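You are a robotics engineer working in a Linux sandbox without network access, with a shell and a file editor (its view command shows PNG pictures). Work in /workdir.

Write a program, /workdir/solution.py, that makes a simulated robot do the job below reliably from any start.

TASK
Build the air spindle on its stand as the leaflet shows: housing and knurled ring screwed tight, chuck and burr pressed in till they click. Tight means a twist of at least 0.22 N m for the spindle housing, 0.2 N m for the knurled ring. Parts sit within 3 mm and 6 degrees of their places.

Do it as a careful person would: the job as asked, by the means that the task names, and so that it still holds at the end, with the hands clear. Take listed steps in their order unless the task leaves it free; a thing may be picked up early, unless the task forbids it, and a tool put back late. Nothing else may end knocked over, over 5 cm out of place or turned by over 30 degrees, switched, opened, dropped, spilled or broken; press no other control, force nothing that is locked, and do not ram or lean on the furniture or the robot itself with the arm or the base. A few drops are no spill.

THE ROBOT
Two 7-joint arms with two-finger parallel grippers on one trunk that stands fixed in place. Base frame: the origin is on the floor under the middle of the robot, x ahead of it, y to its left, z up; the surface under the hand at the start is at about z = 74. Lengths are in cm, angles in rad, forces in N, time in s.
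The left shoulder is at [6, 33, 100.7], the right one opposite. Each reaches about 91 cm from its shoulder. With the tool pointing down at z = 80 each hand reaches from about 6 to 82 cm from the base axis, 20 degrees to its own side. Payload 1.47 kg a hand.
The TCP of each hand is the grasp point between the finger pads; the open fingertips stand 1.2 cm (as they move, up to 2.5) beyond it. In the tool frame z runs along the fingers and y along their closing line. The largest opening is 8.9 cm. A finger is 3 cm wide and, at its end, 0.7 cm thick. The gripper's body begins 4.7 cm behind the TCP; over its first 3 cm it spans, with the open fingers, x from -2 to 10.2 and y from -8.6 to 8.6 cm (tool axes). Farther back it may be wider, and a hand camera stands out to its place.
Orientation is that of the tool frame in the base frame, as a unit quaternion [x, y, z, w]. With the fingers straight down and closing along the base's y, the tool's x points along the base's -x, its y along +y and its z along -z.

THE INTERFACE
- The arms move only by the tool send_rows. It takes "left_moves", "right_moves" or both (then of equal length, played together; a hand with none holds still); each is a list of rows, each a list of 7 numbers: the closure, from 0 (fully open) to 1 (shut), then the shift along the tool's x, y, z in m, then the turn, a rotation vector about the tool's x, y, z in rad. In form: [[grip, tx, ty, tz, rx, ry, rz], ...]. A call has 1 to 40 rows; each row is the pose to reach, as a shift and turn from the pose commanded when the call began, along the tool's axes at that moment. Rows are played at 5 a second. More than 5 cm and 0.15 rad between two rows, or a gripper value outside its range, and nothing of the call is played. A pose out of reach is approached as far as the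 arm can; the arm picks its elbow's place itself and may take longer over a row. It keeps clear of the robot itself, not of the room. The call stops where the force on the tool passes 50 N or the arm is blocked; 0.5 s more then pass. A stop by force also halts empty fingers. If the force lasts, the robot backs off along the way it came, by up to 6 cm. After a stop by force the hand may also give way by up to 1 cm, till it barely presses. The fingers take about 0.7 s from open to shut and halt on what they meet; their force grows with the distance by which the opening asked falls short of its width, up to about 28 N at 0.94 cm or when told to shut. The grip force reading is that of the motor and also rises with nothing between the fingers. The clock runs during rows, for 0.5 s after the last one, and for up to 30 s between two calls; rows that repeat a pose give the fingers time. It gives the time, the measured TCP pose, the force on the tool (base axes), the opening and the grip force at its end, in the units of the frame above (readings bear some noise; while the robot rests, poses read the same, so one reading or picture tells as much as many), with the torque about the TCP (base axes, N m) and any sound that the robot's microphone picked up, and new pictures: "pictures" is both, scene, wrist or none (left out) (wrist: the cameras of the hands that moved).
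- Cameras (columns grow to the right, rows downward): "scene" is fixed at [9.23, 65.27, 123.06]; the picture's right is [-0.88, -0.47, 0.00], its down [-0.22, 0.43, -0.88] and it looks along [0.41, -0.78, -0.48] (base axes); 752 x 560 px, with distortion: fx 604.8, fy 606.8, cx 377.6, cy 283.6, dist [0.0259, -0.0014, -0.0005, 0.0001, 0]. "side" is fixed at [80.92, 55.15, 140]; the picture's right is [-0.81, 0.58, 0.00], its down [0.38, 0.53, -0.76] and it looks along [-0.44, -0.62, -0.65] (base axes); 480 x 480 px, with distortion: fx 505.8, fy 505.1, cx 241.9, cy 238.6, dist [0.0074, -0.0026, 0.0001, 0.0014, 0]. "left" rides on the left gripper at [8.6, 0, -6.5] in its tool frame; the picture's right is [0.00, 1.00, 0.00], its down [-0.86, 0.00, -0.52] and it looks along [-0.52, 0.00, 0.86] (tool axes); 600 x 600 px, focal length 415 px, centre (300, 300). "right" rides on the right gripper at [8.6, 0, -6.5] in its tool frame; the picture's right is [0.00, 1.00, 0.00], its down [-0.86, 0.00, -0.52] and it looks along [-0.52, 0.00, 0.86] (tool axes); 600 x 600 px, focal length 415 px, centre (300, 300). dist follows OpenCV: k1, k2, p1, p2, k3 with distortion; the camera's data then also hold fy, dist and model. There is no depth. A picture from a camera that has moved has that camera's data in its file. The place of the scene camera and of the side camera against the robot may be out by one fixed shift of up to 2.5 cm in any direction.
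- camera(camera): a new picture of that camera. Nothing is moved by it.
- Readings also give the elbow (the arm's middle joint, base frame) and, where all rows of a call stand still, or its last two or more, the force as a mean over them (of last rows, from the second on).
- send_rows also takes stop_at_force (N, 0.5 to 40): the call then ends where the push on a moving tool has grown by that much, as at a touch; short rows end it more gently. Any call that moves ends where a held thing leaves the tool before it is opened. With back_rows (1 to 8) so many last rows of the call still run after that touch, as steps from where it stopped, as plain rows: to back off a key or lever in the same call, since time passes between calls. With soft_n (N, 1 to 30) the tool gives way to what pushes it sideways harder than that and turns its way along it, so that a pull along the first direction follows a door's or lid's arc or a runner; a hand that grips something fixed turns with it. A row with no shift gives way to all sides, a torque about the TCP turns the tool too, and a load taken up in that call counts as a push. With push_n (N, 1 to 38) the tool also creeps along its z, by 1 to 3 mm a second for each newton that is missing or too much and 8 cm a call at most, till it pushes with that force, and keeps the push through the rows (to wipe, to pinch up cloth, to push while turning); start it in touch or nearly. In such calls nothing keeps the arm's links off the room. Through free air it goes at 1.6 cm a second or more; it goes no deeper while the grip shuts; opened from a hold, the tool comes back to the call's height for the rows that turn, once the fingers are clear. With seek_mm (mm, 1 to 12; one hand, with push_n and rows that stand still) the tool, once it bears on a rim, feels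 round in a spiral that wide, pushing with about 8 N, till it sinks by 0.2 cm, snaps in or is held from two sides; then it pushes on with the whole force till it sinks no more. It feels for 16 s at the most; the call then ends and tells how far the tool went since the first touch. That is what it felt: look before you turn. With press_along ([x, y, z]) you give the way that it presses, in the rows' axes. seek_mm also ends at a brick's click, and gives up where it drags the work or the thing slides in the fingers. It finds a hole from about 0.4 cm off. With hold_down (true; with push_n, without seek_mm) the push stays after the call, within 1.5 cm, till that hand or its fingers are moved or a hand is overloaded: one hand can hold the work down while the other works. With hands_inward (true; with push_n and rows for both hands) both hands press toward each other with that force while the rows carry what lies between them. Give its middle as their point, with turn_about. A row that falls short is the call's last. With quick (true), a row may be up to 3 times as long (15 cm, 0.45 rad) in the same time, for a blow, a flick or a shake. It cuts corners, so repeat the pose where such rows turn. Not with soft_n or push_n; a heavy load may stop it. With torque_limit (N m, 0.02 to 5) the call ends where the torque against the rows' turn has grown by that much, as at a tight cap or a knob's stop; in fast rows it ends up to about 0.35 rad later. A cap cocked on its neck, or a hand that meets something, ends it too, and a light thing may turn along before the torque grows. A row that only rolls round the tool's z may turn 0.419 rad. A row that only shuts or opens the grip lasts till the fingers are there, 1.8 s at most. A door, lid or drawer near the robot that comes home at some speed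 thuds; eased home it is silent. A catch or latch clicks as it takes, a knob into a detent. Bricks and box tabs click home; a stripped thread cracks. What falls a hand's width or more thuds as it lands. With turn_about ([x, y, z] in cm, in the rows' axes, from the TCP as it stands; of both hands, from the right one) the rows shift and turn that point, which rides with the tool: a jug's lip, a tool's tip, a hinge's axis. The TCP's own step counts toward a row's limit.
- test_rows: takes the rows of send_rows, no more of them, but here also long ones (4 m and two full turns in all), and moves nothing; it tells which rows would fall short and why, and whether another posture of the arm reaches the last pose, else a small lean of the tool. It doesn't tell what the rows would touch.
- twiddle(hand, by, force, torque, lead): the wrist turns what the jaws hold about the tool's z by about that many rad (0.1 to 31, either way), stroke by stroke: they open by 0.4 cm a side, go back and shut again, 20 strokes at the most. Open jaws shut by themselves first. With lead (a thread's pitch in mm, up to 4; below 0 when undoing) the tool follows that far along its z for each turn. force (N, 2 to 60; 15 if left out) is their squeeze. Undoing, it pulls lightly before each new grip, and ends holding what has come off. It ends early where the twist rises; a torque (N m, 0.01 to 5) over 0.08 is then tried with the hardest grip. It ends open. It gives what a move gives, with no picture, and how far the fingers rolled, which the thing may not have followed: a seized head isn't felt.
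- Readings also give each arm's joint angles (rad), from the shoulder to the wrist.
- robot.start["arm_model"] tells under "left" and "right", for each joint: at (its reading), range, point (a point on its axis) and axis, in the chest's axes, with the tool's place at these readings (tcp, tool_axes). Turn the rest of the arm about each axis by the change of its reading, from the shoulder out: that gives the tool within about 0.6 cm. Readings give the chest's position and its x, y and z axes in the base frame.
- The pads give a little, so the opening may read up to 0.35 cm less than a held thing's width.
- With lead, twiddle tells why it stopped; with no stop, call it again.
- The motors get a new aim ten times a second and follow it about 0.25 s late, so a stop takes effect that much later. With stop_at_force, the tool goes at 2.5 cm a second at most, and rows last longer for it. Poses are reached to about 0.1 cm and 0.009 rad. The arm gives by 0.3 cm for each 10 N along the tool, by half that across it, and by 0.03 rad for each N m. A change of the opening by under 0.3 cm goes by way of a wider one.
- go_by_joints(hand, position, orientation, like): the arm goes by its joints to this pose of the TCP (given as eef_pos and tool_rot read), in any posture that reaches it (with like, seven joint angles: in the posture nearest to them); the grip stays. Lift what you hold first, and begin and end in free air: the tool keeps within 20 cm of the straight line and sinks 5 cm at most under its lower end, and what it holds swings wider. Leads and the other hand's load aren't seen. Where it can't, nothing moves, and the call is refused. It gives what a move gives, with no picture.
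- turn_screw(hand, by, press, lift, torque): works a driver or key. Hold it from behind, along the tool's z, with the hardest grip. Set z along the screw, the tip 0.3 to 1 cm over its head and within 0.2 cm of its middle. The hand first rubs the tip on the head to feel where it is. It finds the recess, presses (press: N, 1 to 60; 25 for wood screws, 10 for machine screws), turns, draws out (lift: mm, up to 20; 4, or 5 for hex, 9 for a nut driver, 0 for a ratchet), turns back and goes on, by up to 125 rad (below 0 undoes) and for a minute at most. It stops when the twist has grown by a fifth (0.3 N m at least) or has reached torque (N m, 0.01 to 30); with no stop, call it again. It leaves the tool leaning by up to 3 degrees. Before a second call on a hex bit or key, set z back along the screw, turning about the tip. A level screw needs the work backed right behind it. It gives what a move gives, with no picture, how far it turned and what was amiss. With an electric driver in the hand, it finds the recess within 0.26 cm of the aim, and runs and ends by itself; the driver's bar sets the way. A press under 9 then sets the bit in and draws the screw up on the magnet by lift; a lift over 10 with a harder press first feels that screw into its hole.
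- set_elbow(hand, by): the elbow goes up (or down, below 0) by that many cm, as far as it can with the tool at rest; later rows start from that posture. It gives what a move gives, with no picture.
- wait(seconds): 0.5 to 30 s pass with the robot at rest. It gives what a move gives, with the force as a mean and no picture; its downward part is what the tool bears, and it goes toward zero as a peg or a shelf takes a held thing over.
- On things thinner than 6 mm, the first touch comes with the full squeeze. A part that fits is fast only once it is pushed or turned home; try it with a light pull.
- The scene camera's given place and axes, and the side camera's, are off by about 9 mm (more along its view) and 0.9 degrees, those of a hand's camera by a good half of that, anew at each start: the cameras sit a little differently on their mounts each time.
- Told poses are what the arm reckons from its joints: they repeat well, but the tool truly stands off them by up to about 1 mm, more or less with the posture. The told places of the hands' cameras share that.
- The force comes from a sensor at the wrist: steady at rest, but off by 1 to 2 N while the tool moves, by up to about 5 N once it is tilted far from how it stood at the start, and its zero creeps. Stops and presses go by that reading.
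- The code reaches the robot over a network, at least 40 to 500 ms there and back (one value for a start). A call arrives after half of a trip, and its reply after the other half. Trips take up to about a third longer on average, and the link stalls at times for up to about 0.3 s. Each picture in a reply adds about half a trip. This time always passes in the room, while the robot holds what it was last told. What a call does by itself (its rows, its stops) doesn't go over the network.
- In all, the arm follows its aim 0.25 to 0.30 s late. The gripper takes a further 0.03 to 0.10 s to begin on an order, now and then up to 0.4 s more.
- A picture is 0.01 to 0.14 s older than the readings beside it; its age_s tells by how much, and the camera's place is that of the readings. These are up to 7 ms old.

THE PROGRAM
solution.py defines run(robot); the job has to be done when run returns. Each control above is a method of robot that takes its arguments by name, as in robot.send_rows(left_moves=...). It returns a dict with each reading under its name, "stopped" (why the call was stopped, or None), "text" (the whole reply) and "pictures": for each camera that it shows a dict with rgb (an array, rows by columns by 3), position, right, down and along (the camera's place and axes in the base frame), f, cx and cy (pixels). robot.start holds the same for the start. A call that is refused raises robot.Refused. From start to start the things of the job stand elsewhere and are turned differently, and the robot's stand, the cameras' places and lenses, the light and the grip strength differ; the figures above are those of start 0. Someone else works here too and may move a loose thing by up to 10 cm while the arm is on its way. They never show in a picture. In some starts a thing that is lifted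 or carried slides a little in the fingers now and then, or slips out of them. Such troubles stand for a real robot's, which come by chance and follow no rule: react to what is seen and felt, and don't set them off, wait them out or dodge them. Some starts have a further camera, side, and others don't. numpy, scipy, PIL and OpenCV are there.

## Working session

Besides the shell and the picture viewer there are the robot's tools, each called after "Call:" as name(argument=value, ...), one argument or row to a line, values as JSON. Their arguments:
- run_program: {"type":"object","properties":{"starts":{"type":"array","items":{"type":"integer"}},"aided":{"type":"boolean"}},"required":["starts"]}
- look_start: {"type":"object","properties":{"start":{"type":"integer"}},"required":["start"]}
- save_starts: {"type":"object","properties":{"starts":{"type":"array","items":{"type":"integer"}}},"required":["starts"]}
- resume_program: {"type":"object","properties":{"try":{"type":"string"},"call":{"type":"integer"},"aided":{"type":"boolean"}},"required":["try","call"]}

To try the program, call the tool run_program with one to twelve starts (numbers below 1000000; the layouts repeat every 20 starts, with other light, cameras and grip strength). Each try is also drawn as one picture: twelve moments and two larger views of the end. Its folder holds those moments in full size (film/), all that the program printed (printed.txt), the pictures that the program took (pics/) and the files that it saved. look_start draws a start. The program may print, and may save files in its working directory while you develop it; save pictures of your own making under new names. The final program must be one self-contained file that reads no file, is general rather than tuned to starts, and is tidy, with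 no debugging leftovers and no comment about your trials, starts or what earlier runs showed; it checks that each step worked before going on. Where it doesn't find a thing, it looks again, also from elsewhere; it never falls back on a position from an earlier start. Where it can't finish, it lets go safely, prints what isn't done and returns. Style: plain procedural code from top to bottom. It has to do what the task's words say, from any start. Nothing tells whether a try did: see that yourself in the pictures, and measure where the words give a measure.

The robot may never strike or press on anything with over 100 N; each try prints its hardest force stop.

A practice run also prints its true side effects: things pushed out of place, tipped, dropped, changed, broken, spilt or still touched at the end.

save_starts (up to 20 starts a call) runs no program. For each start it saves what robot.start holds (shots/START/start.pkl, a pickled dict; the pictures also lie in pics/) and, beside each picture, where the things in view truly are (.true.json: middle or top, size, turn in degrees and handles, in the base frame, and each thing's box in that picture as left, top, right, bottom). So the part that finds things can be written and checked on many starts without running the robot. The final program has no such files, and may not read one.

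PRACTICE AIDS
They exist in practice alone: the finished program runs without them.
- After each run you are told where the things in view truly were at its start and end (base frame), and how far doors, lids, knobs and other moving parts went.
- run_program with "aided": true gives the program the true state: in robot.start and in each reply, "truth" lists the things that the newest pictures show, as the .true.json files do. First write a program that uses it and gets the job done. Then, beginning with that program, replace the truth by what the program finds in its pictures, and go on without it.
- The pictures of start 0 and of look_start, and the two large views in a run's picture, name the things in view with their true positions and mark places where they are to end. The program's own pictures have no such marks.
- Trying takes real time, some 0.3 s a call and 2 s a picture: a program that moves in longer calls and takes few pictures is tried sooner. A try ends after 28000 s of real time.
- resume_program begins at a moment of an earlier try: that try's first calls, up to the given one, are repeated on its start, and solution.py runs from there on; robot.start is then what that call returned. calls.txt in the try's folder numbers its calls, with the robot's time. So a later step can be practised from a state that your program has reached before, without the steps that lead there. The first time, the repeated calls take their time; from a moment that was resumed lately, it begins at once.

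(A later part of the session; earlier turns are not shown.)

```bash
cd /workdir && cat src/50_move.py src/60_survey.py
```

```text
# ---------------------------------------------------------------- moving the arms

class Trouble(Exception):
    """A step did not go as it should."""


def pose_in(reply, hand):
    return frame(Rotation.from_quat(reply[hand + "_tool_rot"]).as_matrix(), reply[hand + "_eef_pos"])


def note(reply):
    readings.update({name: value for name, value in reply.items() if name != "pictures"})
    sounds.extend(re.findall("snap|click|pop", str(reply.get("heard"))))
    tool.update({hand: pose_in(reply, hand) for hand in HANDS})
    return reply


def gap_of(hand):
    return readings[hand + "_finger_gap"]


def clicked():
    """Whether the part at the work has clicked home and not popped out again."""
    return bool(sounds) and sounds[-1] != "pop"


def pointing(yaw, lean=0.0):
    """The tool's axes: fingers down and the camera toward the robot, leant toward the camera, then turned."""
    return turn("z", yaw) @ turn("y", -lean) @ DOWN


def yaw_of(pose):
    return np.degrees(np.arctan2(-pose[0, 1], pose[1, 1]))


def to_wrist(hand, pose):
    return pose[:3, 3] - WRIST_LENGTH * pose[:3, 2] - (6, 33 * HANDS[hand], 100.7)


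def arm_heading(hand, pose):
    x, y, _ = to_wrist(hand, pose)
    return np.degrees(np.arctan2(y, x))


def roll_of(hand, pose):
    """Roughly the last joint's angle, in degrees from one end of its range."""
    return (yaw_of(pose) - arm_heading(hand, pose)) % 360


def wrist_of(hand, pose):
    """Where the wrist's middle joint is: behind the tool, and off its axis toward the shoulder."""
    outward = unit(to_wrist(hand, pose) @ pose[:3, :3] * (1, 1, 0))
    return apply(pose, -WRIST_OFFSET * outward - (0, 0, WRIST_LENGTH))


def stretch(hand, pose):
    """How far the wrist's middle joint is from the shoulder."""
    x, y, z = to_wrist(hand, pose) @ pose[:3, :3]
    return np.hypot(np.hypot(x, y) - WRIST_OFFSET, z)


def wrist_clear_at(pose):
    """The height of the tool from which on the wrist passes over all parts, however the arm is bent."""
    bulge = WRIST_RADIUS + WRIST_OFFSET * norm(pose[:2, 2])
    return max([BENCH_Z + TALLEST] + [top_of(thing) for thing in built[-4:]]) + bulge + WRIST_LENGTH * pose[2, 2]


def reachable(hand, pose):
    """Whether the arm gets there with its camera clear of the trunk and of the other hand, and has not failed there."""
    x, y, _ = apply(pose, MOUNT[:3, 3])
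    failed = any(hand == owner and norm(pose[:2, 3] - other[:2, 3]) < 2 and norm(pose[:3, :3] - other[:3, :3]) < 0.5
                 for owner, other in barred)
    return (14 < stretch(hand, pose) < ARM_REACH and 20 < roll_of(hand, pose) < 340
            and (x > 19 or abs(y) > 28) and HANDS[hand] * pose[1, 3] > -28 and not failed)


def between(start, end, share):
    swing = Rotation.from_rotvec(share * rotvec(inverse(start) @ end)).as_matrix()
    return frame(start[:3, :3] @ swing, start[:3, 3] + share * (end[:3, 3] - start[:3, 3]))


def steps_to(start, end, step=4.5):
    count = int(max(norm(end[:3, 3] - start[:3, 3]) / step, norm(rotvec(inverse(start) @ end)) / 0.145)) + 1
    return [between(start, end, (k + 1) / count) for k in range(count)]


def rows_of(hand, poses):
    relative = [inverse(tool[hand]) @ pose for pose in poses]
    return [[float(closure[hand]), *(pose[:3, 3] / 100).tolist(), *rotvec(pose).tolist()] for pose in relative]


def play(robot, hand, poses, **options):
    """Lead the tool through the poses, one a row. Tells why the arm stopped, or None."""
    for first in range(0, len(poses), 40):
        if first:
            tool[hand] = poses[first - 1]
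        reply = note(robot.send_rows(**{hand + "_moves": rows_of(hand, poses[first:first + 40])}, **options))
        if reply["stopped"]:
            return reply["stopped"]
    return None


def move(robot, hand, pose, step=4.5, **options):
    return play(robot, hand, steps_to(tool[hand], pose, step), **options)


def feel(robot, hand, poses, force):
    """Lead the tool slowly through the poses till it meets something. Tells whether it did."""
    stopped = play(robot, hand, poses, stop_at_force=force)
    if stopped and "as much as was asked" not in stopped:
        raise Trouble(stopped)
    return bool(stopped)


def set_gap(robot, hand, gap):
    closure[hand] = np.clip(1 - gap / OPEN_GAP, 0, 1)
    note(robot.send_rows(**{hand + "_moves": [[float(closure[hand])] + [0.0] * 6]}))
    return gap_of(hand)


def press_down(robot, hand, force, rows, **options):
    """Press straight down with this force for so many rows' time."""
    moves = {hand + "_moves": [[float(closure[hand])] + [0.0] * 6] * rows}
    note(robot.send_rows(**moves, push_n=force, press_along=(-tool[hand][2, :3]).round(3).tolist(), **options))


def look(robot, hand):
    view = make_view(hand, robot.camera(camera=hand)["pictures"][hand], gap_of(hand))
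    tool[hand] = view["tool"]
    return view


def hand_boxes(gap):
    """The hand as boxes in the tool's frame with y taken without sign: finger, links, body, camera, wrist."""
    half, tip = gap / 2, tip_reach(gap)
    return np.array([
        [(-1.6, half, tip - 4), (1.6, half + 0.7, tip)], [(-0.9, half, tip - 4), (0.9, half + 1.4, tip - 1.1)],
        [(-1.6, half, -5), (1.6, half + 2.2, tip - 3.5)], [(-1.7, half, -9), (1.7, half + 3.4, tip - 5.2)],
        [(-1.7, 0, -9.5), (1.7, half + 5, -4.7)], [(-3, 0, -17), (3, 5.4, -4.7)], [(3, 0, -13), (10.3, 1.8, -4.6)],
        [(-6.2, 0, -13), (0, 3, -8.4)], [(-4.6, 0, -31), (4.6, 4.6, -11)]])


def distance_to(boxes, points):
    outside = np.maximum(np.maximum(boxes[:, :1] - points, points - boxes[:, 1:]), 0)
    return np.sqrt((outside * outside).sum(2).min(1, initial=400.0))


def clearance(pose, gap, points, load=None):
    """How near the hand and what it holds come to the points. The hand's bulk is given more room than its fingers."""
    local = apply(inverse(pose), points)
    local = local[(np.hypot(local[:, 0], local[:, 1]) < 13) & (local[:, 2] < 15)]
    folded = np.float32(local[local[:, 2] < 5])
    folded[:, 1] = np.abs(folded[:, 1])
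    nearest = (distance_to(np.float32(hand_boxes(gap)), folded) - (0, 0, 0.1, 0.3, 0.3, 0.3, 0.5, 0.5, 1)).min()
    if load:
        inner = apply(inverse(load["grip"]), local)
        nearest = min(nearest, distance_to(np.array([bounds(load["kind"])]), inner)[0])
    return nearest


def obstacles(near, radius=22.0, without=()):
    """Points on everything known within the radius of a place."""
    things = [thing for thing in fixtures + loose + built if not any(thing is other for other in without)]
    points = np.vstack([apply(thing["pose"], skin_of(thing["kind"], 1.0 if thing["kind"] == "leaflet" else 0.45))
                        for thing in things] + [np.zeros((0, 3))])
    return points[norm(points[:, :2] - near[:2], axis=1) < radius]


def lowest_of(pose, gap, load=None):
    """The height of the lowest point of the fingers, and that of the rest of the hand or of what it holds."""
    lows = [apply(pose, box_corners(low * (1, 0, 1) - high * (0, 1, 0), high))[:, 2].min() for low, high in hand_boxes(gap)]
    if load:
        lows.append(apply(pose @ load["grip"], skin_of(load["kind"], 0.45))[:, 2].min())
    return min(lows[:3]), min(lows[3:])


def headroom(kind):
    """How high over other things a part is carried: it must clear them even if it slides down to the fingertips."""
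    width, height, _ = GRIPS[kind]
    _, y, z = skin_of(kind, 0.3).T
    return max(PASSING_ROOM, z[np.abs(y) > width / 2 - 0.3].max() - height + 0.6)


def swing(hand, start, end, step):
    """Poses from start to end that roll the hand the way its last joint allows."""
    joint = np.degrees(readings[hand + "_joint angles"][6]) * HANDS[hand] + 180
    roll = joint + wrap(roll_of(hand, start) - joint)
    yaw = roll_of(hand, end) - roll + wrap(arm_heading(hand, end) - arm_heading(hand, start))
    unrolled = end @ frame(turn("z", yaw))
    angle = np.hypot(np.radians(yaw), norm(rotvec(inverse(start) @ unrolled)))
    count = int(max(norm(end[:3, 3] - start[:3, 3]) / step, angle / 0.14)) + 1
    return [between(start, unrolled, share) @ frame(turn("z", -yaw * share)) for share in np.arange(1, count + 1) / count]


def way_over(hand, goal, gap, bend, points):
    """Poses to the goal on an arc that bends aside by so much, each high enough to clear all on the way to it."""
    start, load = tool[hand], held.get(hand)
    if load and load["style"] == "top":
        load = dict(load, grip=shifted(load["grip"], z=headroom(load["kind"]) - PASSING_ROOM))
    solid = load or dict(kind="ring", grip=frame(pos=(0, 0, 1)))
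    way = [start] + swing(hand, start, goal, 3.3 if load else 4.5)
    aside = bend * unit(np.cross(goal[:3, 3] - start[:3, 3], (0, 0, 1)))
    way = [shifted(pose, *aside * np.sin(angle)) for pose, angle in zip(way, np.linspace(0, np.pi, len(way)))]
    heights = []
    for before, after in zip(way, way[1:]):
        height = min(start[2, 3], goal[2, 3]) if load else min(before[2, 3], after[2, 3])
        for pose in (before, between(before, after, 0.5), after):
            hanging = pose[2, 3] - min(lowest_of(pose, gap, load))
            height = max(height, BENCH_Z + (2.5 if load else TALLEST) + hanging, wrist_clear_at(pose))
            while (lack := PASSING_ROOM - clearance(at_height(pose, height), gap, points, solid)) > 0 \
                    and height < BENCH_Z + 35:
                height += lack + 0.3
        heights.append(height)
    heights = np.minimum(np.maximum.accumulate(heights), np.maximum.accumulate(heights[::-1])[::-1])
    corners = np.maximum(np.r_[start[2, 3], heights], np.r_[heights, goal[2, 3]])
    slope = np.arange(len(corners))
    corners = (corners - 4.5 * np.abs(slope - slope[:, None])).max(1)
    return [at_height(pose, height) for pose, height in zip(way, corners)]


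def awkwardness(hand, way, points):
    """A way is the worse for carrying, the longer and higher it is and the more of it leads over other things."""
    total = 0.0
    for before, pose in zip(way, way[1:]):
        part = dict(kind=held[hand]["kind"], pose=pose @ held[hand]["grip"])
        over = norm(points[:, :2] - middle_of(part)[:2], axis=1).min(initial=20) < radius_of(part["kind"]) + 1.5
        outside = pose[0, 3] < fixtures[0]["pose"][0, 3] - 17 or stretch(hand, pose) > ARM_REACH
        total += norm(pose[:3, 3] - before[:3, 3]) * (bottom_of(part) - BENCH_Z + 8 * over + 40 * outside)
    return total


def glide(robot, hand, poses):
    """Lead the tool through free air. While it leans, go a few rows at a time and keep the elbow from sinking."""
    leaning = max(pose[2, 2] for pose in poses) > -0.8
    count = 10 if leaning else len(poses)
    for first in range(0, len(poses), count):
        if stopped := play(robot, hand, poses[first:first + count]):
            return stopped
        if leaning and readings[hand + "_elbow"][2] < 112 and stretch(hand, tool[hand]) < 58:
            note(robot.set_elbow(hand=hand, by=10))
    return None


def travel(robot, hand, goal, gap=None):
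    """Go to the goal over or round all that is in the way. An empty hand may change its gap as it goes."""
    start, speed = tool[hand], 2.4 if hand in held else 4.8
    distance = norm(start[:2, 3] - goal[:2, 3])
    points = obstacles((start[:3, 3] + goal[:3, 3]) / 2, distance / 2 + 22)[::2]
    bends = np.array([0, 1, -1, 2, -2, 3, -3]) * min(4, distance / 6) if hand in held and distance > 8 else [0]
    ways = [way_over(hand, goal, max(gap_of(hand), gap or 0), bend, points) for bend in bends]
    way = min(ways, key=lambda way: awkwardness(hand, way, points)) if hand in held else ways[0]
    rise = steps_to(start, way[0], 2.0) + way[:1] if way[0][2, 3] > start[2, 3] + 0.2 else []
    if gap is not None:
        if rise and abs(gap - gap_of(hand)) > 0.3:
            check(play(robot, hand, rise))
            tool[hand], rise = rise[-1], []
        closure[hand] = np.clip(1 - gap / OPEN_GAP, 0, 1)
    across = [pose for before, after in zip(way, way[1:]) for pose in steps_to(before, after, speed)]
    descent = steps_to(way[-1], goal, min(speed, 3.0))
    narrow = min(clearance(pose, gap or gap_of(hand), points) for pose in descent) < 0.7
    stopped = glide(robot, hand, rise + across + way[-1:] + ([] if narrow else descent))
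    if narrow and not stopped:
        stopped = play(robot, hand, descent, stop_at_force=8)
    if hand in held:
        check(stopped)
    if norm(tool[hand][:3, 3] - goal[:3, 3]) > 0.8 or norm(rotvec(inverse(tool[hand]) @ goal)) > 0.06:
        barred.append((hand, goal))
        raise Trouble(stopped or "the arm fell short of its goal")


def check(stopped):
    if stopped:
        raise Trouble(stopped)


def park(robot, hand):
    """Take the hand to its own side, out of the other's way, and bring its elbow back up if it has drifted aside."""
    side = HANDS[hand]
    if norm(tool[hand][:3, 3] - (32, 52 * side, 98)) > 2:
        roll = np.clip(roll_of(hand, tool[hand]), 60, 300)
        travel(robot, hand, frame(pointing(roll + 36 * side), (32, 52 * side, 98)))
    if elbow_drift(hand) > 0.5:
        note(robot.go_by_joints(hand=hand, position=readings[hand + "_eef_pos"], orientation=readings[hand + "_tool_rot"],
                                like=ELBOW_UP + [readings[hand + "_joint angles"][6]]))


def elbow_drift(hand):
    return abs(readings[hand + "_joint angles"][2])


def other_hand(hand):
    return "left" if hand == "right" else "right"


# ---------------------------------------------------------------- looking over the bench

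def look_down_on(robot, hand, x, y, height):
    """A picture from straight above a place, or from as near to that as the arm reaches."""
    axes = pointing(90 * HANDS[hand], -31)
    pose = frame(axes, (x, y, BENCH_Z + height) - axes @ MOUNT[:3, 3])
    while stretch(hand, pose) > ARM_REACH - 1:
        pose = shifted(pose, *-unit(to_wrist(hand, pose)[:2]))
    travel(robot, hand, pose, OPEN_GAP)
    return look(robot, hand)


def first_view(robot, hand):
    """The hand's picture at the start. A told place of the camera that is off by more than the noise is allowed for."""
    picture = robot.start["pictures"][hand]
    told = apply(inverse(pose_in(robot.start, hand)), picture["position"])
    if norm(told - MOUNT[:3, 3]) > 0.16:
        told_mount[hand] = frame(MOUNT[:3, :3], told)
    view = make_view(hand, picture, robot.start[hand + "_finger_gap"])
    calibrate(hand, [view])
    return view


def overview(robot, middle, offset):
    """Pictures of the whole bench round its middle, by both hands."""
    views = []
    for hand, side in HANDS.items():
        park(robot, other_hand(hand))
        for x, y in ((-10, 29), (8, 27), (0, 6)):
            views.append(look_down_on(robot, hand, min(middle[0] + x + offset, 68), middle[1] + side * (y + offset), 38))
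    return views


def find_fixtures(views):
    if not find("stand", 1, views, fixtures):
        raise Trouble("the stand is nowhere to be seen")
    stand = frame(turn("z", wrap(yaw_of(fixtures[0]["pose"]), 180)), (*fixtures[0]["pose"][:2, 3], BENCH_Z))
    fixtures[:] = [dict(kind="stand", pose=stand), dict(kind="base", pose=stand)]
    fixtures.append(dict(kind="fitting", pose=stand @ frame(turn("y", 90), (3.0, 0, 2.7))))
    find("long rack", 2, views, fixtures)
    find("short rack", 1, views, fixtures)


def survey(robot, offset):
    """Calibrate the cameras and find the fixtures and all parts."""
    first = [first_view(robot, hand) for hand in HANDS]
    fixtures.clear()
    stands = find("stand", 1, first, [])
    views = overview(robot, stands[0]["pose"][:2, 3] if stands else (52, 0), offset)
    for hand in HANDS:
        own = [view for view in first + views if view["hand"] == hand]
        if not calibrate(hand, own):
            raise Trouble(f"the {hand} camera does not show its fingers clearly")
        bench_tint[hand] = np.median([view["bench"] for view in own], axis=0)
    find_fixtures(views)
    fixtures.append(find_leaflet(views + first, fixtures[0]["pose"]))
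    for kind, count in COUNTS.items():
        missing = count - len(find(kind, count, views + first, loose))
        lost.extend(dict(kind=kind, pose=fixtures[0]["pose"]) for _ in range(missing))
    dbg("SURVEY", len(fixtures), len(loose), [t["kind"] for t in loose if not upright(t)], [t["kind"] for t in lost])


def search(robot, thing):
    """Look for a lost part: round the place where it was last seen and in its seat, then over the whole bench."""
    kind, stand = thing["kind"], fixtures[0]["pose"][:2, 3]
    at_work, at_seat = norm(middle_of(thing)[:2] - stand) < (12, 6.5)
    last = (middle_of(thing)[:2] + 3 * at_work * stand) / (1 + 3 * at_work)
    places = [stand + (x, y) for x in (-11, 11) for y in (-32, -11, 11, 32)] + [stand + (0, -58), stand + (0, 58)]
    places.sort(key=lambda place: norm(place - last))
    views, seated = [], dict(score=0.0)
    for number, place in enumerate([last - 4, last + 5] + places):
        x, y = np.clip(place, (32, -62), (min(68, stand[0] + 14), 62))
        hand = "left" if (y if number > 1 else last[1]) > 0 else "right"
        park(robot, other_hand(hand))
        views.append(look_down_on(robot, hand, x, y, max(38 if number > 1 else 31, top_of_work() - BENCH_Z + 19)))
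        if number == 1 and at_seat and kind == STEPS[len(built)][0]:
            seated = max((seen_in_seat(views, seat) for seat in open_seats()), key=lambda seen: seen["score"])
        if seated["score"] > CLEAR:
            break
        least = LIKELY if number > len(places) else SURE
        if number and find(kind, 1, views, loose, max(least, seated["score"])):
            dbg("FOUND", kind, middle_of(loose[-1]), "up %.2f score %.2f views %d" % (loose[-1]["pose"][2, 2], loose[-1]["score"], len(views)))
            check_work(views[:2 * at_work])
            return
    if seated["score"] < 0.3:
        mistaken.clear()
        thing["pose"] = fixtures[0]["pose"]
        raise Trouble(f"the {kind} is nowhere to be seen")
    dbg("FOUND", kind, "in seat", seated["home"], seated["score"])
    take_stock(seated)
```

```bash
cd /workdir && cat src/70_pick.py
```

```text
# ---------------------------------------------------------------- picking parts up
# A hold is the tool's pose in the part's frame; a grip is the part's pose in the tool's frame.

def top_hold(kind, yaw=0.0, slide=0.0):
    """The hold from above with which a part is built in; slide moves the part along the fingers' width."""
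    width, height, offset = GRIPS[kind]
    axes = pointing(yaw, hand_lean.get(kind, 0))
    return frame(axes, (0, 0, height + 0.5) - axes @ (offset + slide, 0, tip_reach(width) - 0.5))


def can_set(hand, kind):
    return plan_setting(hand, dict(kind=kind, grip=inverse(top_hold(kind)))) is not None


def holds(part):
    """The holds that lead to building a part in, as (cost, style, hold, width): by its top, or by its foot to pass it."""
    kind, pose = part["kind"], part["pose"]
    yaws = (0, 180) if kind == "vane" else range(0, 360, 15)
    if upright(part):
        slides = (0,) if kind in ("vane", "piston") + SCREWED else (0, 0.6, -0.6)
        return [(2 * abs(slide), "top", top_hold(kind, yaw, slide), GRIPS[kind][0]) for slide in slides for yaw in yaws]
    width, reach = FOOT_GRIPS[kind]
    if pose[2, 2] < -0.9:
        return [(3, "foot", frame(pointing(yaw, 180), (0, 0, reach - tip_reach(width))), width) for yaw in yaws]
    level = np.degrees(np.arctan2(pose[2, 1], pose[2, 0]))
    if kind == "vane":
        level = 90 * round(level / 90)
        width = width if level % 180 else GRIPS[kind][0]
    found = [(0, "top", top_hold(kind, yaw + level * (kind != "vane")), GRIPS[kind][0]) for yaw in yaws]
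    for yaw in (level, level + 180):
        for lean in (90, -90):
            axes = pointing(yaw, lean)
            hold = frame(axes, (0, 0, reach - 1.6) - axes @ (0, 0, tip_reach(width) - 1.0))
            sunk = max(0.0, floor_under(part) + 0.1 - lowest_of(pose @ hold, width)[0]) / max(0.5, -(pose @ hold)[2, 2])
            hold = hold @ frame(pos=(0, 0, -sunk))
            if sunk < 1 and plan_passing("left", dict(kind=kind, grip=inverse(hold), width=width))[0] > 0.1:
                found.append((2, "foot", hold, width))
    return [(cost, style, hold, width) for cost, style, hold, width in found
            if (pose @ hold)[2, 2] < -0.6 and lowest_of(pose @ hold, width)[0] > floor_under(part) + 0.05]


def pinches_at(part, height, sides, extra):
    """Holds with the ends of the fingers at a height of the part; each side is a heading and a roll about its axis."""
    kind, pose = part["kind"], part["pose"]
    point, axis = apply(pose, (0, 0, height)), pose[:3, 2]
    skin, floor = apply(pose, skin_of(kind, 0.3)) - point, floor_under(part)
    found = []
    for (yaw, roll), lean in itertools.product(sides, range(-45, 46, 15)):
        axes = Rotation.from_rotvec(roll * axis).as_matrix() @ pointing(yaw, lean)
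        x, y, z = (skin @ axes).T
        for slide in (0, 0.6, -0.6, 1.0, -1.0, 1.3, -1.3):
            across = y[(np.abs(x + slide) < 1.5) & (z < 0.3)]
            if axes[2, 2] > -0.6 or not len(across) or np.ptp(across) > 7.4:
                continue
            width = np.ptp(across)
            touching = frame(axes, point + axes @ (-slide, across.min() + width / 2, -tip_reach(width)))
            spare = lowest_of(touching, width)[0] - floor - 0.08 - 0.7 * abs(axes[2, 1])
            depth = min(0.7, spare / -axes[2, 2])
            if depth > (-0.2 if kind == "vane" else 0.04 + 0.04 * width * (abs(axis[2]) < 0.9)):
                hold = inverse(pose) @ touching @ frame(pos=(0, 0, depth))
                stays_askew = abs(hold[2, 2]) < 0.65 and radius_of(kind) > 0.7 * length_of(kind)
                cost = 8 + extra + abs(lean) / 30 + 2 * abs(roll) + 1.3 * slide ** 2 - 2 * depth + 5 * stays_askew
                found.append((cost, "pinch", hold, width))
    return found


def pinches(part):
    """Holds that only serve to take the part to a better place."""
    kind, axis = part["kind"], part["pose"][:3, 2]
    if abs(axis[2]) > 0.9:
        sides = [(yaw_of(part["pose"]) + yaw, 0) for yaw in range(0, 360, 90 if kind == "vane" else 15)]
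    else:
        heading = np.degrees(np.arctan2(axis[1], axis[0]))
        rolls = (0,) if kind == "vane" else (0, 0.3, -0.3, 0.6, -0.6)
        sides = [(heading + yaw, roll) for yaw in (0, 180) for roll in rolls]
        sides += [(heading + 90, 0), (heading - 90, 0)] * (kind in FLAT_ENDED and bool(abs(axis[2]) < 0.2))
    return sorted(pinches_at(part, PINCH_HEIGHTS[kind], sides, 0), key=lambda entry: entry[0])


def slant_pinches(part):
    """Pinches from all sides and near the ends, for a part that lies against something."""
    heading, found = np.degrees(np.arctan2(part["pose"][1, 2], part["pose"][0, 2])), []
    for share, yaw in itertools.product((0.2, 0.5, 0.8), range(0, 360, 15)):
        extra = 6 + 5 * abs(share - 0.5) + abs(wrap(yaw, 180)) / 20
        found += pinches_at(part, share * length_of(part["kind"]), [(heading + yaw, 0)], extra)
    return sorted(found, key=lambda entry: entry[0])


def floor_under(part):
    return max(BENCH_Z, bottom_of(part))


def room_at(pose, gap, points, load=None):
    """The least clearance of the hand on its way straight down to the pose."""
    room = clearance(pose, gap, points, load)
    return room if room <= 0 else min(room, *(clearance(shifted(pose, z=z), gap, points, load) for z in (2.5, 5, 8)))


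def wrist_free(hand, pose, points):
    wrist = wrist_of(hand, pose)
    return not (norm(points[points[:, 2] > wrist[2] - WRIST_RADIUS] - wrist, axis=1) < WRIST_RADIUS).any()


def plan_pick(part, ways, ignored=()):
    """The best of these ways of taking a part as (cost, hand, style, hold, width, opening), or an infinite cost."""
    able = {hand: can_set(hand, part["kind"]) for hand in HANDS}
    points, best = obstacles(middle_of(part), 28, [part, *ignored]), (np.inf,)
    for (cost, style, hold, width), hand in itertools.product(ways(part), HANDS):
        pose = part["pose"] @ hold
        relayed = style != "pinch" and not able[hand if style == "top" else other_hand(hand)]
        strain = stretch(hand, pose) / 60 + max(0, stretch(hand, pose) - 62) / 3
        cost += 5 * relayed + strain + abs(roll_of(hand, pose) - roll_of(hand, tool[hand])) / 400
        if cost < best[0] and reachable(hand, pose) and reachable(hand, shifted(pose, z=10)) \
                and lowest_of(pose, width)[1] > BENCH_Z + 0.8 and wrist_free(hand, pose, points):
            for margin in (0.7, 0.35):
                room = room_at(pose, width + 2 * margin, points)
                total = cost + (0.7 - margin) * 2 + 3 * max(0, 1.2 - room) ** 2 + 10 * (room < 0.2)
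                if room > 0.02 and total < best[0]:
                    best = (total, hand, style, hold, width, width + 2 * margin)
    return best


def hemming_in(part):
    """The loose parts that would have to go for a hand to get at this one."""
    movable = [thing for thing in loose if thing is not part and not in_rack(thing)]
    cost, *plan = min((plan_pick(part, ways, movable) for ways in (holds, pinches)), key=lambda plan: plan[0])
    if cost == np.inf:
        return []
    _, _, hold, _, gap = plan
    return [thing for thing in movable
            if room_at(part["pose"] @ hold, gap, apply(thing["pose"], skin_of(thing["kind"], 0.45))) < 0.3]


def easiest(parts):
    """That one of the parts which is easiest to take, and the plan for it; None if none can be taken."""
    options = [((np.inf,), None)]
    for ways, enough in ((holds, 9), (pinches, 20), (slant_pinches, np.inf)):
        options += [(plan_pick(part, ways), part) for part in parts]
        plan, part = min(options, key=lambda option: option[0][0])
        if plan[0] < enough:
            return part, plan
    return None


def choose_part(kind):
    """A loose part of this kind, or else a part that hems it in, and the plan for taking it."""
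    parts = [thing for thing in loose if thing["kind"] == kind]
    if kind in SLENDER and not any(can_set(hand, kind) for hand in HANDS):
        # A leaning hand reaches farther.
        hand_lean[kind] = -20
    if choice := easiest(parts) or easiest([thing for part in parts for thing in hemming_in(part)]):
        return choice
    barred.clear()
    forget(parts[0])
    lost.append(parts[0])
    raise Trouble(f"no hand can get at the {kind}")


def in_hand(hand):
    return dict(kind=held[hand]["kind"], pose=tool[hand] @ held[hand]["grip"])


def holding(hand):
    """Whether something keeps the fingers from shutting as far as they were told."""
    return gap_of(hand) > (1 - closure[hand]) * OPEN_GAP + min(0.25, 0.5 * held[hand]["width"])


def same_width(hand):
    return holding(hand) and abs(gap_of(hand) - held[hand]["width"]) < 0.45


def fit_grip(hand, view, spread, start=None):
    """The held part as the picture shows it, in the tool's frame."""
    part = dict(kind=held[hand]["kind"], pose=held[hand]["grip"] if start is None else start)
    return refine(part, [dict(view, tool=np.eye(4))], spread, (6, 4, 2, 2), [])


def slid_grips(hand, view, turns, shifts, spread):
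    """The likeliest ways in which the held part sits, of those with these turns and shifts between the fingers."""
    load = held[hand]
    pivot = frame(pos=apply(load["grip"], (0, 0, BURR_RIM if swivels(load) else length_of(load["kind"]) / 2)))
    turned = [dict(kind=load["kind"], pose=pivot @ frame(turn("xy", angles)) @ inverse(pivot) @ load["grip"])
              for angles in turns]
    swept = sorted((sweep(part, [dict(view, tool=np.eye(4))], shifts) for part in turned), key=lambda part: -part["score"])
    return [fit_grip(hand, view, spread, part["pose"]) for part in swept[:3]]


def swivels(load):
    """Whether the part can swing to all sides in the fingers, as the burr does that is held by the rim of its head."""
    return load["kind"] == "burr" and load["width"] > 0.8


def between_pads(part, gap):
    x, y, z = apply(part["pose"], skin_of(part["kind"], 0.3)).T
    return ((np.abs(x) < 1.5) & (np.abs(y) > gap / 2 - 0.2) & (np.abs(z - tip_reach(gap) + 1.9) < 2)).any()


def follow_grip(hand, view):
    """Measure again how the held part sits: it may have slid or tilted in the fingers."""
    def ends(pose):
        return apply(pose, [(0, 0, 0), (0, 0, length_of(load["kind"]))]) - MOUNT[:3, 3]

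    def differs(part):
        # A change along the line of sight alone is more likely the fit's error than a slide.
        return norm(np.cross(ends(part["pose"]), unit(ends(load["grip"]))), axis=1).max() > 0.1

    def credit(part):
        return part["share"] - (part is not level) * (0.08 + min(0.1, 0.15 * norm(middle_of(part) - middle_of(still))))

    load = held[hand]
    if not holding(hand):
        raise Trouble(f"the {load['kind']} has left the fingers")
    swivel = swivels(load) * np.array([0, 0.03, 0, 0.05, 0.05, 0])
    steady, free = swivel + (0.2, 0.02, 0, 0, 0, 0), swivel + (0.15, 0.02, 0.15, 0, 0.05, 0)
    still = fit_grip(hand, view, steady)
    turns = itertools.product((-3, 0, 3), range(-10, 11, 2)) if swivels(load) else [(0, 0)]
    level = max(slid_grips(hand, view, turns, np.outer(np.arange(-0.5, 0.51, 0.03), (1, 0, 0)), steady),
                key=lambda part: part["share"])
    level = level if level["share"] > still["share"] + 0.03 else still
    fits = [level, fit_grip(hand, view, free)]
    for tilts, reach in (([0], 0.9), (range(-24, 25, 4), 0.3), (range(-24, 25, 4), 0.9), (range(-45, 46, 5), 3.6)):
        rolls = range(-15, 16, 3) if swivels(load) and reach < 0.5 else [0]
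        if reach < 1 or max(part["share"] for part in fits) < 0.7 * load["share"]:
            shifts = grid(reach, max(0.06, reach / 24))[:, [0, 2, 1]]
            fits += [part for part in slid_grips(hand, view, itertools.product(rolls, tilts), shifts, free)
                     if between_pads(part, load["width"])]
    best = max(fits, key=credit)
    dbg("  inhand", level["pose"][:3, 3] - load["grip"][:3, 3], "%.2f, moved %.2f" % (level["share"], best["share"]))
    if differs(best): dbg("  SLID?", load["kind"], middle_of(best) - middle_of(still), np.degrees(rotvec(best["pose"] @ inverse(load["grip"])))[:2].round(1), "%.2f>%.2f" % (level["share"], best["share"]))
    load["grip"] = (best if differs(best) else level)["pose"]


def close_on(robot, hand, part, style, width):
    """Shut the fingers on the part and measure how it sits in them."""
    set_gap(robot, hand, 0 if style == "pinch" else width - 1.2)
    view = look(robot, hand)
    grip = inverse(tool[hand]) @ part["pose"]
    if style == "top" and part["kind"] != "vane":
        grip = frame(top_hold(part["kind"])[:3, :3].T, grip[:3, 3])
    off_middle = apply(grip, (0, 0, length_of(part["kind"]) / 2))[1]
    held[hand] = dict(kind=part["kind"], grip=shifted(grip, y=-off_middle), style=style, width=width, rest=part["pose"])
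    if not (holding(hand) if style == "pinch" else same_width(hand)):
        del held[hand]
        set_gap(robot, hand, max(width, gap_of(hand)) + 0.8)
        raise Trouble(f"the fingers did not close on the {part['kind']}")
    measured = fit_grip(hand, view, (0.2, 0.02, 0, 0, 0, 0))
    if style == "top" and part["kind"] == "rotor":
        measured["pose"][:3, :3] = with_slots(measured, dict(view, tool=np.eye(4)), [])["pose"][:3, :3]
    dbg("  gap", gap_of(hand), "grip", grip[:3, 3], "->", measured["pose"][:3, 3], "%.2f" % measured["share"])
    held[hand].update(grip=measured["pose"], share=measured["share"], width=gap_of(hand))


def lift_off(robot, hand):
    """Ease a fallen part off what it lies on: upward or, if it catches, along its axis. Tells whether it came free."""
    axis = in_hand(hand)["pose"][:3, 2]
    ways = (np.array([0, 0, 1]), axis * np.sign(axis[2]))
    return any(not feel(robot, hand, steps_to(tool[hand], shifted(tool[hand], *1.6 * way), 0.5), 12) for way in ways)


def locate(part, views):
    """The part as close pictures show it near the place where it was thought to be."""
    kind = part["kind"]
    if in_rack(part):
        rack = min(fixtures, key=lambda thing: norm(middle_of(thing) - middle_of(part)))
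        motion, _ = correction([rack, part], views[-1:], (0.5, 0.5, 0, 0, 0, 0.02), (7, 4, 2), fixtures + loose)
        tries = [judged(dict(part, pose=motion @ part["pose"]), views[-1:], (0.02, 0.05, 0, 0, 0, 0))]
    else:
        spread = (1, 1, 0, 0, 0, 0 if upright(part) and kind != "vane" else 0.2)
        tries = [judged(sweep(part, views, grid(0.6, 0.1)), views, spread, (5, 3, 2, 2))]
        if kind == "piston":
            tries.append(best_at(kind, middle_of(part), resting_poses(kind)[:1], views))
    if max(thing["score"] for thing in tries) < SURE or not upright(part):
        tries += [best_at(kind, middle_of(part), resting_poses(kind), views, by_colour=weight) for weight in (0, 0.4)]
    best = max(tries, key=lambda thing: merit(thing) - clashes(thing) + 0.04 * (thing is tries[0]))
    askew = judged(best, views, (0.3, 0.3, 0.3, 0.1, 0.1, 0.1 * (not upright(best))), (6, 4, 2, 2))
    return askew if askew["score"] > best["score"] + 0.15 and not in_rack(best) else best


def free_places():
    """Places on the bench that both hands reach well, each with its distance from the nearest thing."""
    stand = fixtures[0]["pose"][:3, 3]
    points = obstacles(stand, 50)[:, :2]
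    places = [place for place in (stand[0], 0, BENCH_Z) + grid(21, 3) if max(30, stand[0] - 16) < place[0] < stand[0] + 13
              and all(stretch(hand, frame(DOWN, place)) < 61 for hand in HANDS)]
    return [(place, min(norm(points - place[:2], axis=1).min(), (place[0] - stand[0] + 26) / 2)) for place in places]


def plan_placing(hand):
    """How the held part is to rest on the bench, so that it can be taken well from there."""
    load = held[hand]
    kind, rests = load["kind"], [np.eye(3)]
    if load["style"] != "top":
        rests = [load["rest"][:3, :3]] + [np.eye(3), turn("y", 180)] * (kind not in WOBBLY)
    points, options = obstacles(fixtures[0]["pose"][:3, 3], 50), []
    places = sorted(((norm(place[:2] - tool[hand][:2, 3]) / 12 - min(room, 7), place) for place, room in free_places()),
                    key=lambda entry: entry[0])
    for (cost, place), rest, yaw in itertools.product(places[:10], on_bench(kind, rests), range(0, 360, 20)):
        part = dict(kind=kind, pose=frame(turn("z", yaw), place) @ rest)
        pose = part["pose"] @ inverse(load["grip"])
        tips, bulk = lowest_of(pose, load["width"])
        if pose[2, 2] < -0.59 and tips > BENCH_Z - 0.9 and bulk > BENCH_Z + 0.5 and reachable(hand, pose):
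            room = room_at(pose, load["width"] + 1, points, load) if wrist_free(hand, pose, points) else -1
            turning = abs(roll_of(hand, pose) - roll_of(hand, tool[hand]))
            options.append((cost + 3 * max(0, 2 - room) ** 2 + turning / 100 - 3 * upright(part), part))
    if not options:
        raise Trouble(f"there is no place to put the {kind} down")
    parts = [part for _, part in sorted(options, key=lambda option: option[0])[:60]]
    return next((part for part in parts if plan_pick(right_way_up(part), holds)[0] < 5.5), parts[0])


def right_way_up(part):
    """The same part; if it is alike at both ends, with its upper end taken for its top."""
    return turned_over(part) if part["kind"] in REVERSIBLE and part["pose"][2, 2] < -0.1 else part


def turned_over(part):
    return dict(part, pose=part["pose"] @ frame(turn("y", 180), (0, 0, length_of(part["kind"]))))


def pick(robot, kind):
    """Take a loose part of this kind, or learn from the pictures on the way that things lie otherwise."""
    part, (_, hand, style, hold, width, gap) = choose_part(kind)
    pose = part["pose"] @ hold
    dbg("PLAN", part["kind"], hand, style, "cost %.1f" % _, middle_of(part), "roll %.0f stretch %.1f gap %.1f" % (roll_of(hand, pose), stretch(hand, pose), gap))
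    tips = lowest_of(pose, gap)[0]
    near = max(3.0, top_of(part) + 0.8 - tips)
    high = max(near, BENCH_Z + TALLEST - tips)
    park(robot, other_hand(hand))
    travel(robot, hand, shifted(pose, z=high), gap)
    views = [look(robot, hand)]
    if review(views[0]):
        return
    if high > near + 1.5:
        check(move(robot, hand, shifted(pose, z=near), 2.0))
        views.append(look(robot, hand))
        if review(views[1]):
            return
    forget(part)
    seen = locate(part, views)
    dbg("PICK", kind, hand, "seen", seen["pose"][:3, 3], seen["pose"][:3, 3] - part["pose"][:3, 3], "up %.2f score %.2f share %.2f" % (seen["pose"][2, 2], seen["score"], seen["share"]))
    if seen["score"] < LIKELY:
        lost.append(part)
        mistaken.append(part)
        return
    loose.append(seen)
    if norm(middle_of(seen) - middle_of(part)) > 0.6 or norm(rotvec(inverse(part["pose"]) @ seen["pose"])) > 0.2:
        return
    pose = seen["pose"] @ hold
    above = at_height(pose, tool[hand][2, 3] - 0.3)
    barred.append((hand, pose))
    if tips < floor_under(part) + 0.12 or top_of(part) < floor_under(part) + 0.5:
        descent, force = steps_to(above, shifted(pose, z=floor_under(part) - tips - 0.3), 0.3), 3.5
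    else:
        descent, force = steps_to(above, pose, 1.0), 5
    feel(robot, hand, steps_to(tool[hand], above) + descent, force)
    if tool[hand][2, 3] > pose[2, 3] + 0.25:
        forget(seen)
        lost.append(seen)
        raise Trouble(f"the hand met something on its way down to the {part['kind']}")
    close_on(robot, hand, seen, style, width)
    if not upright(seen) and not lift_off(robot, hand):
        release(robot, hand)
        raise Trouble(f"the {part['kind']} is caught")
    barred.pop()
    forget(seen)


def release(robot, hand):
    """Open the fingers a little. Gives the part where the hand left it."""
    part = in_hand(hand)
    set_gap(robot, hand, gap_of(hand) + 0.8)
    del held[hand]
    return part


def put_down(robot, hand):
    """Set the held part on a free place of the bench."""
    part = plan_placing(hand)
    dbg("PUTDOWN", part["kind"], middle_of(part), "up %.2f" % part["pose"][2, 2])
    park(robot, other_hand(hand))
    travel(robot, hand, shifted(part["pose"] @ inverse(held[hand]["grip"]), z=max(2, headroom(part["kind"]))))
    follow_grip(hand, look(robot, hand))
    pose = part["pose"] @ inverse(held[hand]["grip"])
    above = shifted(pose, z=1.2)
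    feel(robot, hand, steps_to(tool[hand], above, 0.4) + steps_to(above, shifted(pose, z=-0.6), 0.25), 3.5)
    release(robot, hand)
    loose.append(right_way_up(part))


def hand_points(pose, gap):
    """Points all over a hand."""
    points = np.vstack([np.stack(np.meshgrid(*[np.linspace(a, b, int((b - a) / 0.8) + 2) for a, b in zip(low, high)]), -1).reshape(-1, 3)
                        for low, high in hand_boxes(gap)])
    return apply(pose, np.vstack([points, points * (1, -1, 1)]))


def plan_passing(giver, load):
    """For passing a part, each hand leaning to its own side: the room between them, the giver's axes, the taker's hold."""
    kind, side, flipped = load["kind"], HANDS[giver], load["grip"][2, 2] > 0.7
    closing = 0 if kind == "vane" else yaw_of(inverse(load["grip"]))
    options = [(-np.inf, 0.0, None, None)]
    for sign, roll in itertools.product((1, -1), (45, -45) if flipped and kind != "chuck" else (0,)):
        giving = frame(pointing(-90 * side * sign, (90 if flipped else 45) * sign) @ turn("z", roll))
        points = hand_points(giving, load["width"])
        for yaw in range(0, 360, 180 if kind == "vane" else 90):
            hold = top_hold(kind, closing + yaw)
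            taking = giving @ load["grip"] @ hold
            if taking[2, 2] < 0.3 and side * taking[1, 2] > 0.3:
                room, before = (clearance(drawn_back(taking, by), GRIPS[kind][0] + 1.2, points) for by in (0, 2))
                ease = flipped * (giving[2, 0] + taking[2, 0]) - abs(taking[2, 1]) + taking[0, 0] / 2
                options.append((min(room, 0.2) + min(before, 2) / 10 + ease / 50, room, giving[:3, :3], hold))
    return max(options, key=lambda option: option[0])[1:]


def drawn_back(pose, distance):
    return pose @ frame(pos=(0, 0, -distance))


def passing_place(load, axes, hold):
    """The giver's pose over a free place of the bench, no higher than both hands need."""
    points = obstacles(fixtures[0]["pose"][:3, 3], 70)
    places = sorted((entry for entry in free_places() if entry[0][0] > 35),
                    key=lambda entry: abs(entry[0][1]) / 6 - min(entry[1], 7))
    lowest = max(BENCH_Z + 8, wrist_clear_at(frame(axes)), wrist_clear_at(frame(axes) @ load["grip"] @ hold))
    for height, (place, _) in itertools.product(np.arange(lowest, lowest + 30, 3), places[:10]):
        giving = frame(axes, (*place[:2], height))
        poses = [drawn_back(pose, by) for pose in (giving, giving @ load["grip"] @ hold) for by in (0, 7, 14, 20)]
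        if min(clearance(giving, 7, points, load), *(clearance(pose, 7, points) for pose in poses)) > 2:
            return giving
    raise Trouble("there is no room for both hands")


def pass_over(robot, giver):
    """Pass a part that is held by its foot to the other hand, which takes it by its top."""
    taker, kind = other_hand(giver), held[giver]["kind"]
    width, height, _ = GRIPS[kind]
    _, axes, hold = plan_passing(giver, held[giver])
    back = max(3.5, length_of(kind) - height + 1.5)
    travel(robot, giver, passing_place(held[giver], axes, hold))
    travel(robot, taker, drawn_back(in_hand(giver)["pose"] @ hold, 20), width + 1.4)
    follow_grip(giver, look(robot, giver))
    check(move(robot, taker, drawn_back(in_hand(giver)["pose"] @ hold, back), 3.0))
    view = look(robot, taker)
    view["free"] &= ~shadow(view, [apply(tool[giver], lump) for lump in finger_lumps(gap_of(giver))], 2) \
        | shadow_of(view, [in_hand(giver)], 8)
    own = dict(view, tool=np.eye(4))
    part = dict(kind=kind, pose=inverse(tool[taker]) @ in_hand(giver)["pose"])
    seen = refine(sweep(part, [own], grid(0.4, 0.05)), [own], (0.2, 0.2, 0.05, 0.01, 0.01, 0), others=[])
    dbg("PASS", kind, seen["pose"][:3, 3] - part["pose"][:3, 3], np.degrees(rotvec(seen["pose"] @ inverse(part["pose"]))), "%.2f" % seen["share"])
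    part = dict(kind=kind, pose=tool[taker] @ seen["pose"])
    pose = part["pose"] @ hold
    feel(robot, taker, steps_to(drawn_back(pose, back), pose, 0.4), 4)
    try:
        close_on(robot, taker, part, "top", width)
        release(robot, giver)
    finally:
        empty = giver if taker in held else taker
        clear = drawn_back(tool[empty], 6)
        play(robot, empty, steps_to(tool[empty], clear, 1.5) + steps_to(clear, drawn_back(clear, 14)))
```

```bash
cd /workdir && cat dbg.py && ls runs | tail -14 && grep -h "GONE.*from the work" runs/020_*/dbg.txt runs/019_*/dbg.txt; grep -h -i "twiddle" runs/020_start4*/dbg.txt | cut -c1-400 | head -8; grep -h "SEEN ring\|SEEN housing" runs/020_*/dbg.txt runs/019_*/dbg.txt runs/018_*/dbg.txt | cut -c1-120
```

```text
# ---- DEBUG
import pickle as _pk, time as _tm, os as _os
LOG=[]
def dbg(*a):
    with open('dbg.txt','a') as f: print('%6.1f'%readings.get('time_s',0),*a,file=f)
np.set_printoptions(precision=2,suppress=True,linewidth=200)
def state(): return dict(told_mount=told_mount,barred=barred,mount_error=mount_error,bench_tint=bench_tint,fixtures=fixtures,loose=loose,lost=lost,mistaken=mistaken,built=built,closure=closure,held=held)
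class Spy:
    def __init__(s,r): s.r=r; s.start=r.start; s.Refused=r.Refused; s.n=0; s.truth=None; s.tried=set(); s.rng=np.random.default_rng(int(abs(sum(r.start["left_eef_pos"])*1e4)))
    def __getattr__(s,k):
        def f(**kw):
            fake=False
            if STRESS and k=='send_rows' and len(kw)==1 and len(held)==1:
                h=next(iter(held)); rows=kw.get(h+'_moves',[])
                if len(rows)>9 and len(built) not in s.tried:
                    s.tried.add(len(built))
                    if s.rng.random()<STRESS.get(held[h]['kind'],STRESS['*']):
                        i=int(s.rng.integers(3,len(rows)-1)); rows=[list(r) for r in (rows+[rows[-1]]*5)[:i+5]]
                        for r in rows[i:i+2]: r[0]=max(0.0,1-(held[h]['width']+0.5)/OPEN_GAP)
                        kw={h+'_moves':rows}; fake=True; dbg('NOTE test drop row',i)
            rep=getattr(s.r,k)(**kw); s.n+=1
            if fake: rep['stopped']=rep['stopped'] or 'test drop'
            if k=='camera':
                s.truth=rep.get('truth')
                p=dict(rep['pictures'][kw['camera']]); p['rgb']=cv2.imencode('.png',p['rgb'])[1]
                _os.makedirs('st',exist_ok=True); _pk.dump((kw['camera'],readings.get(kw['camera']+'_finger_gap'),p,state(),rep.get('truth')),open('st/%d.pkl'%s.n,'wb')); dbg('   #%d pic'%s.n)
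            else:
                h=kw.get('hand') or ('left' if 'left_moves' in kw else 'right')
                ex=[l for l in rep['text'].split('\n') if not l.startswith(('left_','right_','chest','time_s')) and 'joints allow' not in l]
                dbg('   #%d'%s.n,k[:7],h[0],len(kw.get(h+'_moves',[])),{a:b for a,b in kw.items() if 'moves' not in a and a!='hand'} or '',rep.get(h+'_eef_pos'),'F',rep.get(h+'_force'),'Tz',rep.get(h+'_wrist_torque',[0,0,0])[2],'gap',rep.get(h+'_finger_gap'),'q',' '.join('%.1f'%q for q in rep.get(h+'_joint angles',[])),' | '.join(ex).replace('the force on the tool changed by as much as was asked; the commanded pose now lies on the row\'s line, as far along as the tool got','TOUCH'))
            return rep
        return f
def snap(robot,tag):
    _os.makedirs('st',exist_ok=True); _pk.dump(state(),open('st/state_%s.pkl'%tag,'wb')); dbg('   # SNAP',tag,'cpu %.0f'%_tm.process_time())
def restore(f):
    for k,v in _pk.load(open(f,'rb')).items():
        g=globals()[k]; g.clear(); (g.update if isinstance(g,dict) else g.extend)(v)
RESUME=None; STRESS=None
def resume(robot):
    _pk.dump({k:v for k,v in robot.start.items() if k!='pictures'},open('start.pkl','wb'))
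    if RESUME: restore(RESUME)
019_start63
019_start95
020_start115
020_start40
020_start42
020_start44
020_start48
020_start50
020_start56
020_start57
020_start59
020_start65
020_start69
020_start74
 639.9 GONE bearing from the work [np.float64(0.2857142857142857)]
 549.0 GONE bearing from the work [np.float64(0.2358490566037736)]
 526.5 GONE bearing from the work [np.float64(0.26143790849673204)]
 526.5 GONE red plate from the work [np.float64(0.2037735849056604)]
 526.5 GONE vane from the work [np.float64(0.21584699453551912)]
 526.5 GONE vane from the work [np.float64(0.21584699453551912)]
 526.5 GONE vane from the work [np.float64(0.21525885558583105)]
 526.5 GONE vane from the work [np.float64(0.21525885558583105)]
 526.5 GONE liner from the work [np.float64(0.21525885558583105)]
 526.5 GONE rotor from the work [np.float64(0.276)]
 526.5 GONE bearing from the work [np.float64(0.21904761904761905)]
 526.5 GONE bronze plate from the work [np.float64(0.27906976744186046)]
 506.6 GONE bearing from the work [np.float64(0.2897196261682243)]
 506.6 GONE red plate from the work [np.float64(0.15137614678899083)]
 506.6 GONE vane from the work [np.float64(0.1884498480243161)]
 506.6 GONE vane from the work [np.float64(0.1884498480243161)]
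 506.6 GONE vane from the work [np.float64(0.1884498480243161)]
 506.6 GONE vane from the work [np.float64(0.1884498480243161)]
 506.6 GONE liner from the work [np.float64(0.18787878787878787)]
 506.6 GONE rotor from the work [np.float64(0.2736842105263158)]
 506.6 GONE bearing from the work [np.float64(0.14150943396226415)]
 506.6 GONE bronze plate from the work [np.float64(0.25925925925925924)]
 521.2    #242 twiddle l 0 {'by': 30, 'force': 25, 'torque': 0.3, 'lead': 1.5} [45.58, -6.01, 86.12] F [0.7, 0.0, 0.0] Tz 0.01 gap 7.36 q 0.1 0.5 0.8 1.8 -0.5 1.0 -2.9 fingers rolled: 17.104 | strokes: 6
 583.7    #243 twiddle l 0 {'by': 30, 'force': 25, 'torque': 0.3, 'lead': 1.5} [45.54, -6.01, 85.83] F [0.3, -0.4, 0.0] Tz 0.01 gap 7.28 q 0.4 0.4 0.4 1.8 -0.2 0.9 -0.8 fingers rolled: 7.61 | strokes: 5 | stopped: the twist at the wrist rose to the torque asked for
 722.2    #284 twiddle r 0 {'by': 30, 'force': 25, 'torque': 0.3, 'lead': 1.5} [45.47, -5.96, 89.55] F [0.0, 0.0, -0.5] Tz -0.04 gap 7.36 q 0.4 0.1 0.2 2.1 -0.0 0.9 2.7 fingers rolled: 18.85 | strokes: 7
 787.6    #285 twiddle r 0 {'by': 30, 'force': 25, 'torque': 0.3, 'lead': 1.5} [45.48, -5.94, 89.57] F [0.1, -0.1, -0.5] Tz -0.03 gap 7.24 q 0.3 0.1 0.3 2.1 -0.1 0.9 -0.3 fingers rolled: 0.0 | strokes: 2 | stopped: the twist at the wrist rose to the torque asked for
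 602.4    #248 twiddle l 0 {'by': 30, 'force': 25, 'torque': 0.3, 'lead': 1.5} [55.46, 4.01, 86.04] F [0.3, -0.4, 0.1] Tz 0.0 gap 7.35 q -0.1 0.6 0.8 1.7 -0.5 1.0 -3.0 fingers rolled: 17.453 | strokes: 7
 666.1    #249 twiddle l 0 {'by': 30, 'force': 25, 'torque': 0.3, 'lead': 1.5} [55.44, 4.04, 85.98] F [0.2, -0.3, 0.1] Tz 0.0 gap 7.35 q 0.3 0.5 0.3 1.7 -0.2 0.9 -0.4 fingers rolled: 7.191 | strokes: 5 | stopped: the twist at the wrist rose to the torque asked for
 838.1    #308 twiddle l 0 {'by': 30, 'force': 25, 'torque': 0.3, 'lead': 1.5} [55.47, 4.01, 89.61] F [0.2, -0.4, 0.1] Tz 0.0 gap 7.23 q 0.1 0.5 0.6 1.7 -0.3 1.1 -2.6 fingers rolled: 16.93 | strokes: 6
 901.2    #309 twiddle l 0 {'by': 30, 'force': 25, 'torque': 0.3, 'lead': 1.5} [55.47, 4.02, 89.58] F [0.0, -0.4, 0.2] Tz 0.0 gap 7.2 q 0.3 0.4 0.3 1.7 -0.1 1.0 -0.5 fingers rolled: 1.868 | strokes: 3 | stopped: the twist at the wrist rose to the torque asked for
 793.7 SEEN housing ['0.00/0.60', '0.63/0.31']
 997.4 SEEN ring ['0.00/0.50', '0.36/0.55']
 632.3 SEEN housing ['0.00/0.43', '0.65/0.25']
 810.4 SEEN ring ['0.00/0.58', '0.36/0.40']
 714.7 SEEN housing ['0.00/0.58', '0.63/0.31']
 927.4 SEEN ring ['0.00/0.60', '0.38/0.35']
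 723.8 SEEN housing ['0.00/0.46', '0.61/0.21']
 906.2 SEEN ring ['0.00/0.56', '0.40/0.35']
 599.9 SEEN housing ['0.00/0.59', '0.59/0.31']
 757.9 SEEN ring ['0.00/0.56', '0.36/0.36']
 610.4 SEEN housing ['0.00/0.57', '0.53/0.30']
 790.8 SEEN ring ['0.00/0.62', '0.32/0.55']
 624.1 SEEN housing ['0.00/0.53', '0.55/0.24']
 807.5 SEEN ring ['0.00/0.54', '0.38/0.34']
 635.0 SEEN housing ['-0.00/0.42', '0.62/0.27']
 811.6 SEEN ring ['0.00/0.54', '0.38/0.37']
 704.4 SEEN housing ['0.00/0.59', '0.56/0.35']
 877.9 SEEN ring ['0.00/0.58', '0.37/0.43']
 776.6 SEEN housing ['0.00/0.61', '0.59/0.32']
1092.2 SEEN ring ['0.00/0.58', '0.39/0.42']
 562.1 SEEN housing ['0.00/0.64', '0.55/0.34']
 739.1 SEEN ring ['0.00/0.53', '0.35/0.38']
 577.0 SEEN housing ['0.00/0.63', '0.56/0.27']
 758.4 SEEN ring ['0.00/0.56', '0.36/0.38']
 838.0 SEEN housing ['0.00/0.57', '0.51/0.28']
1008.0 SEEN ring ['0.00/0.56', '0.40/0.35']
 589.1 SEEN housing ['0.00/0.56', '0.58/0.27']
1118.4 SEEN ring ['0.00/0.58', '0.39/0.31']
 729.6 SEEN housing ['0.00/0.55', '0.51/0.28']
 923.8 SEEN ring ['0.00/0.60', '0.39/0.37']
 670.1 SEEN housing ['0.00/0.57', '0.59/0.26']
 837.5 SEEN ring ['0.00/0.54', '0.38/0.40']
 558.3 SEEN housing ['0.00/0.61', '0.54/0.27']
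 759.4 SEEN ring ['0.00/0.55', '0.36/0.42']
 622.6 SEEN housing ['-0.00/0.14', '0.50/0.14']
 787.6 SEEN housing ['-0.00/0.60', '0.53/0.33']
 942.3 SEEN ring ['0.00/0.30', '0.73/0.27']
1089.3 SEEN ring ['0.00/0.66', '1.09/0.32']
 510.6 SEEN housing ['-0.00/0.13', '0.48/0.12']
 668.9 SEEN housing ['0.00/0.56', '0.54/0.27']
 828.4 SEEN ring ['0.00/0.61', '0.54/0.80']
 910.1 SEEN ring ['-0.00/0.64', '0.41/0.31']
 749.9 SEEN housing ['-0.00/0.62', '0.56/0.34']
 908.9 SEEN ring ['0.00/0.38', '0.68/0.37']
1013.4 SEEN ring ['0.00/0.57', '0.36/0.42']
 744.3 SEEN housing ['0.00/0.57', '0.81/0.26']
 843.1 SEEN ring ['0.00/0.30', '0.59/0.35']
 938.3 SEEN ring ['0.00/0.57', '0.39/0.41']
1130.9 SEEN housing ['0.00/0.59', '0.55/0.30']
1390.5 SEEN ring ['0.00/0.58', '0.39/0.36']
```

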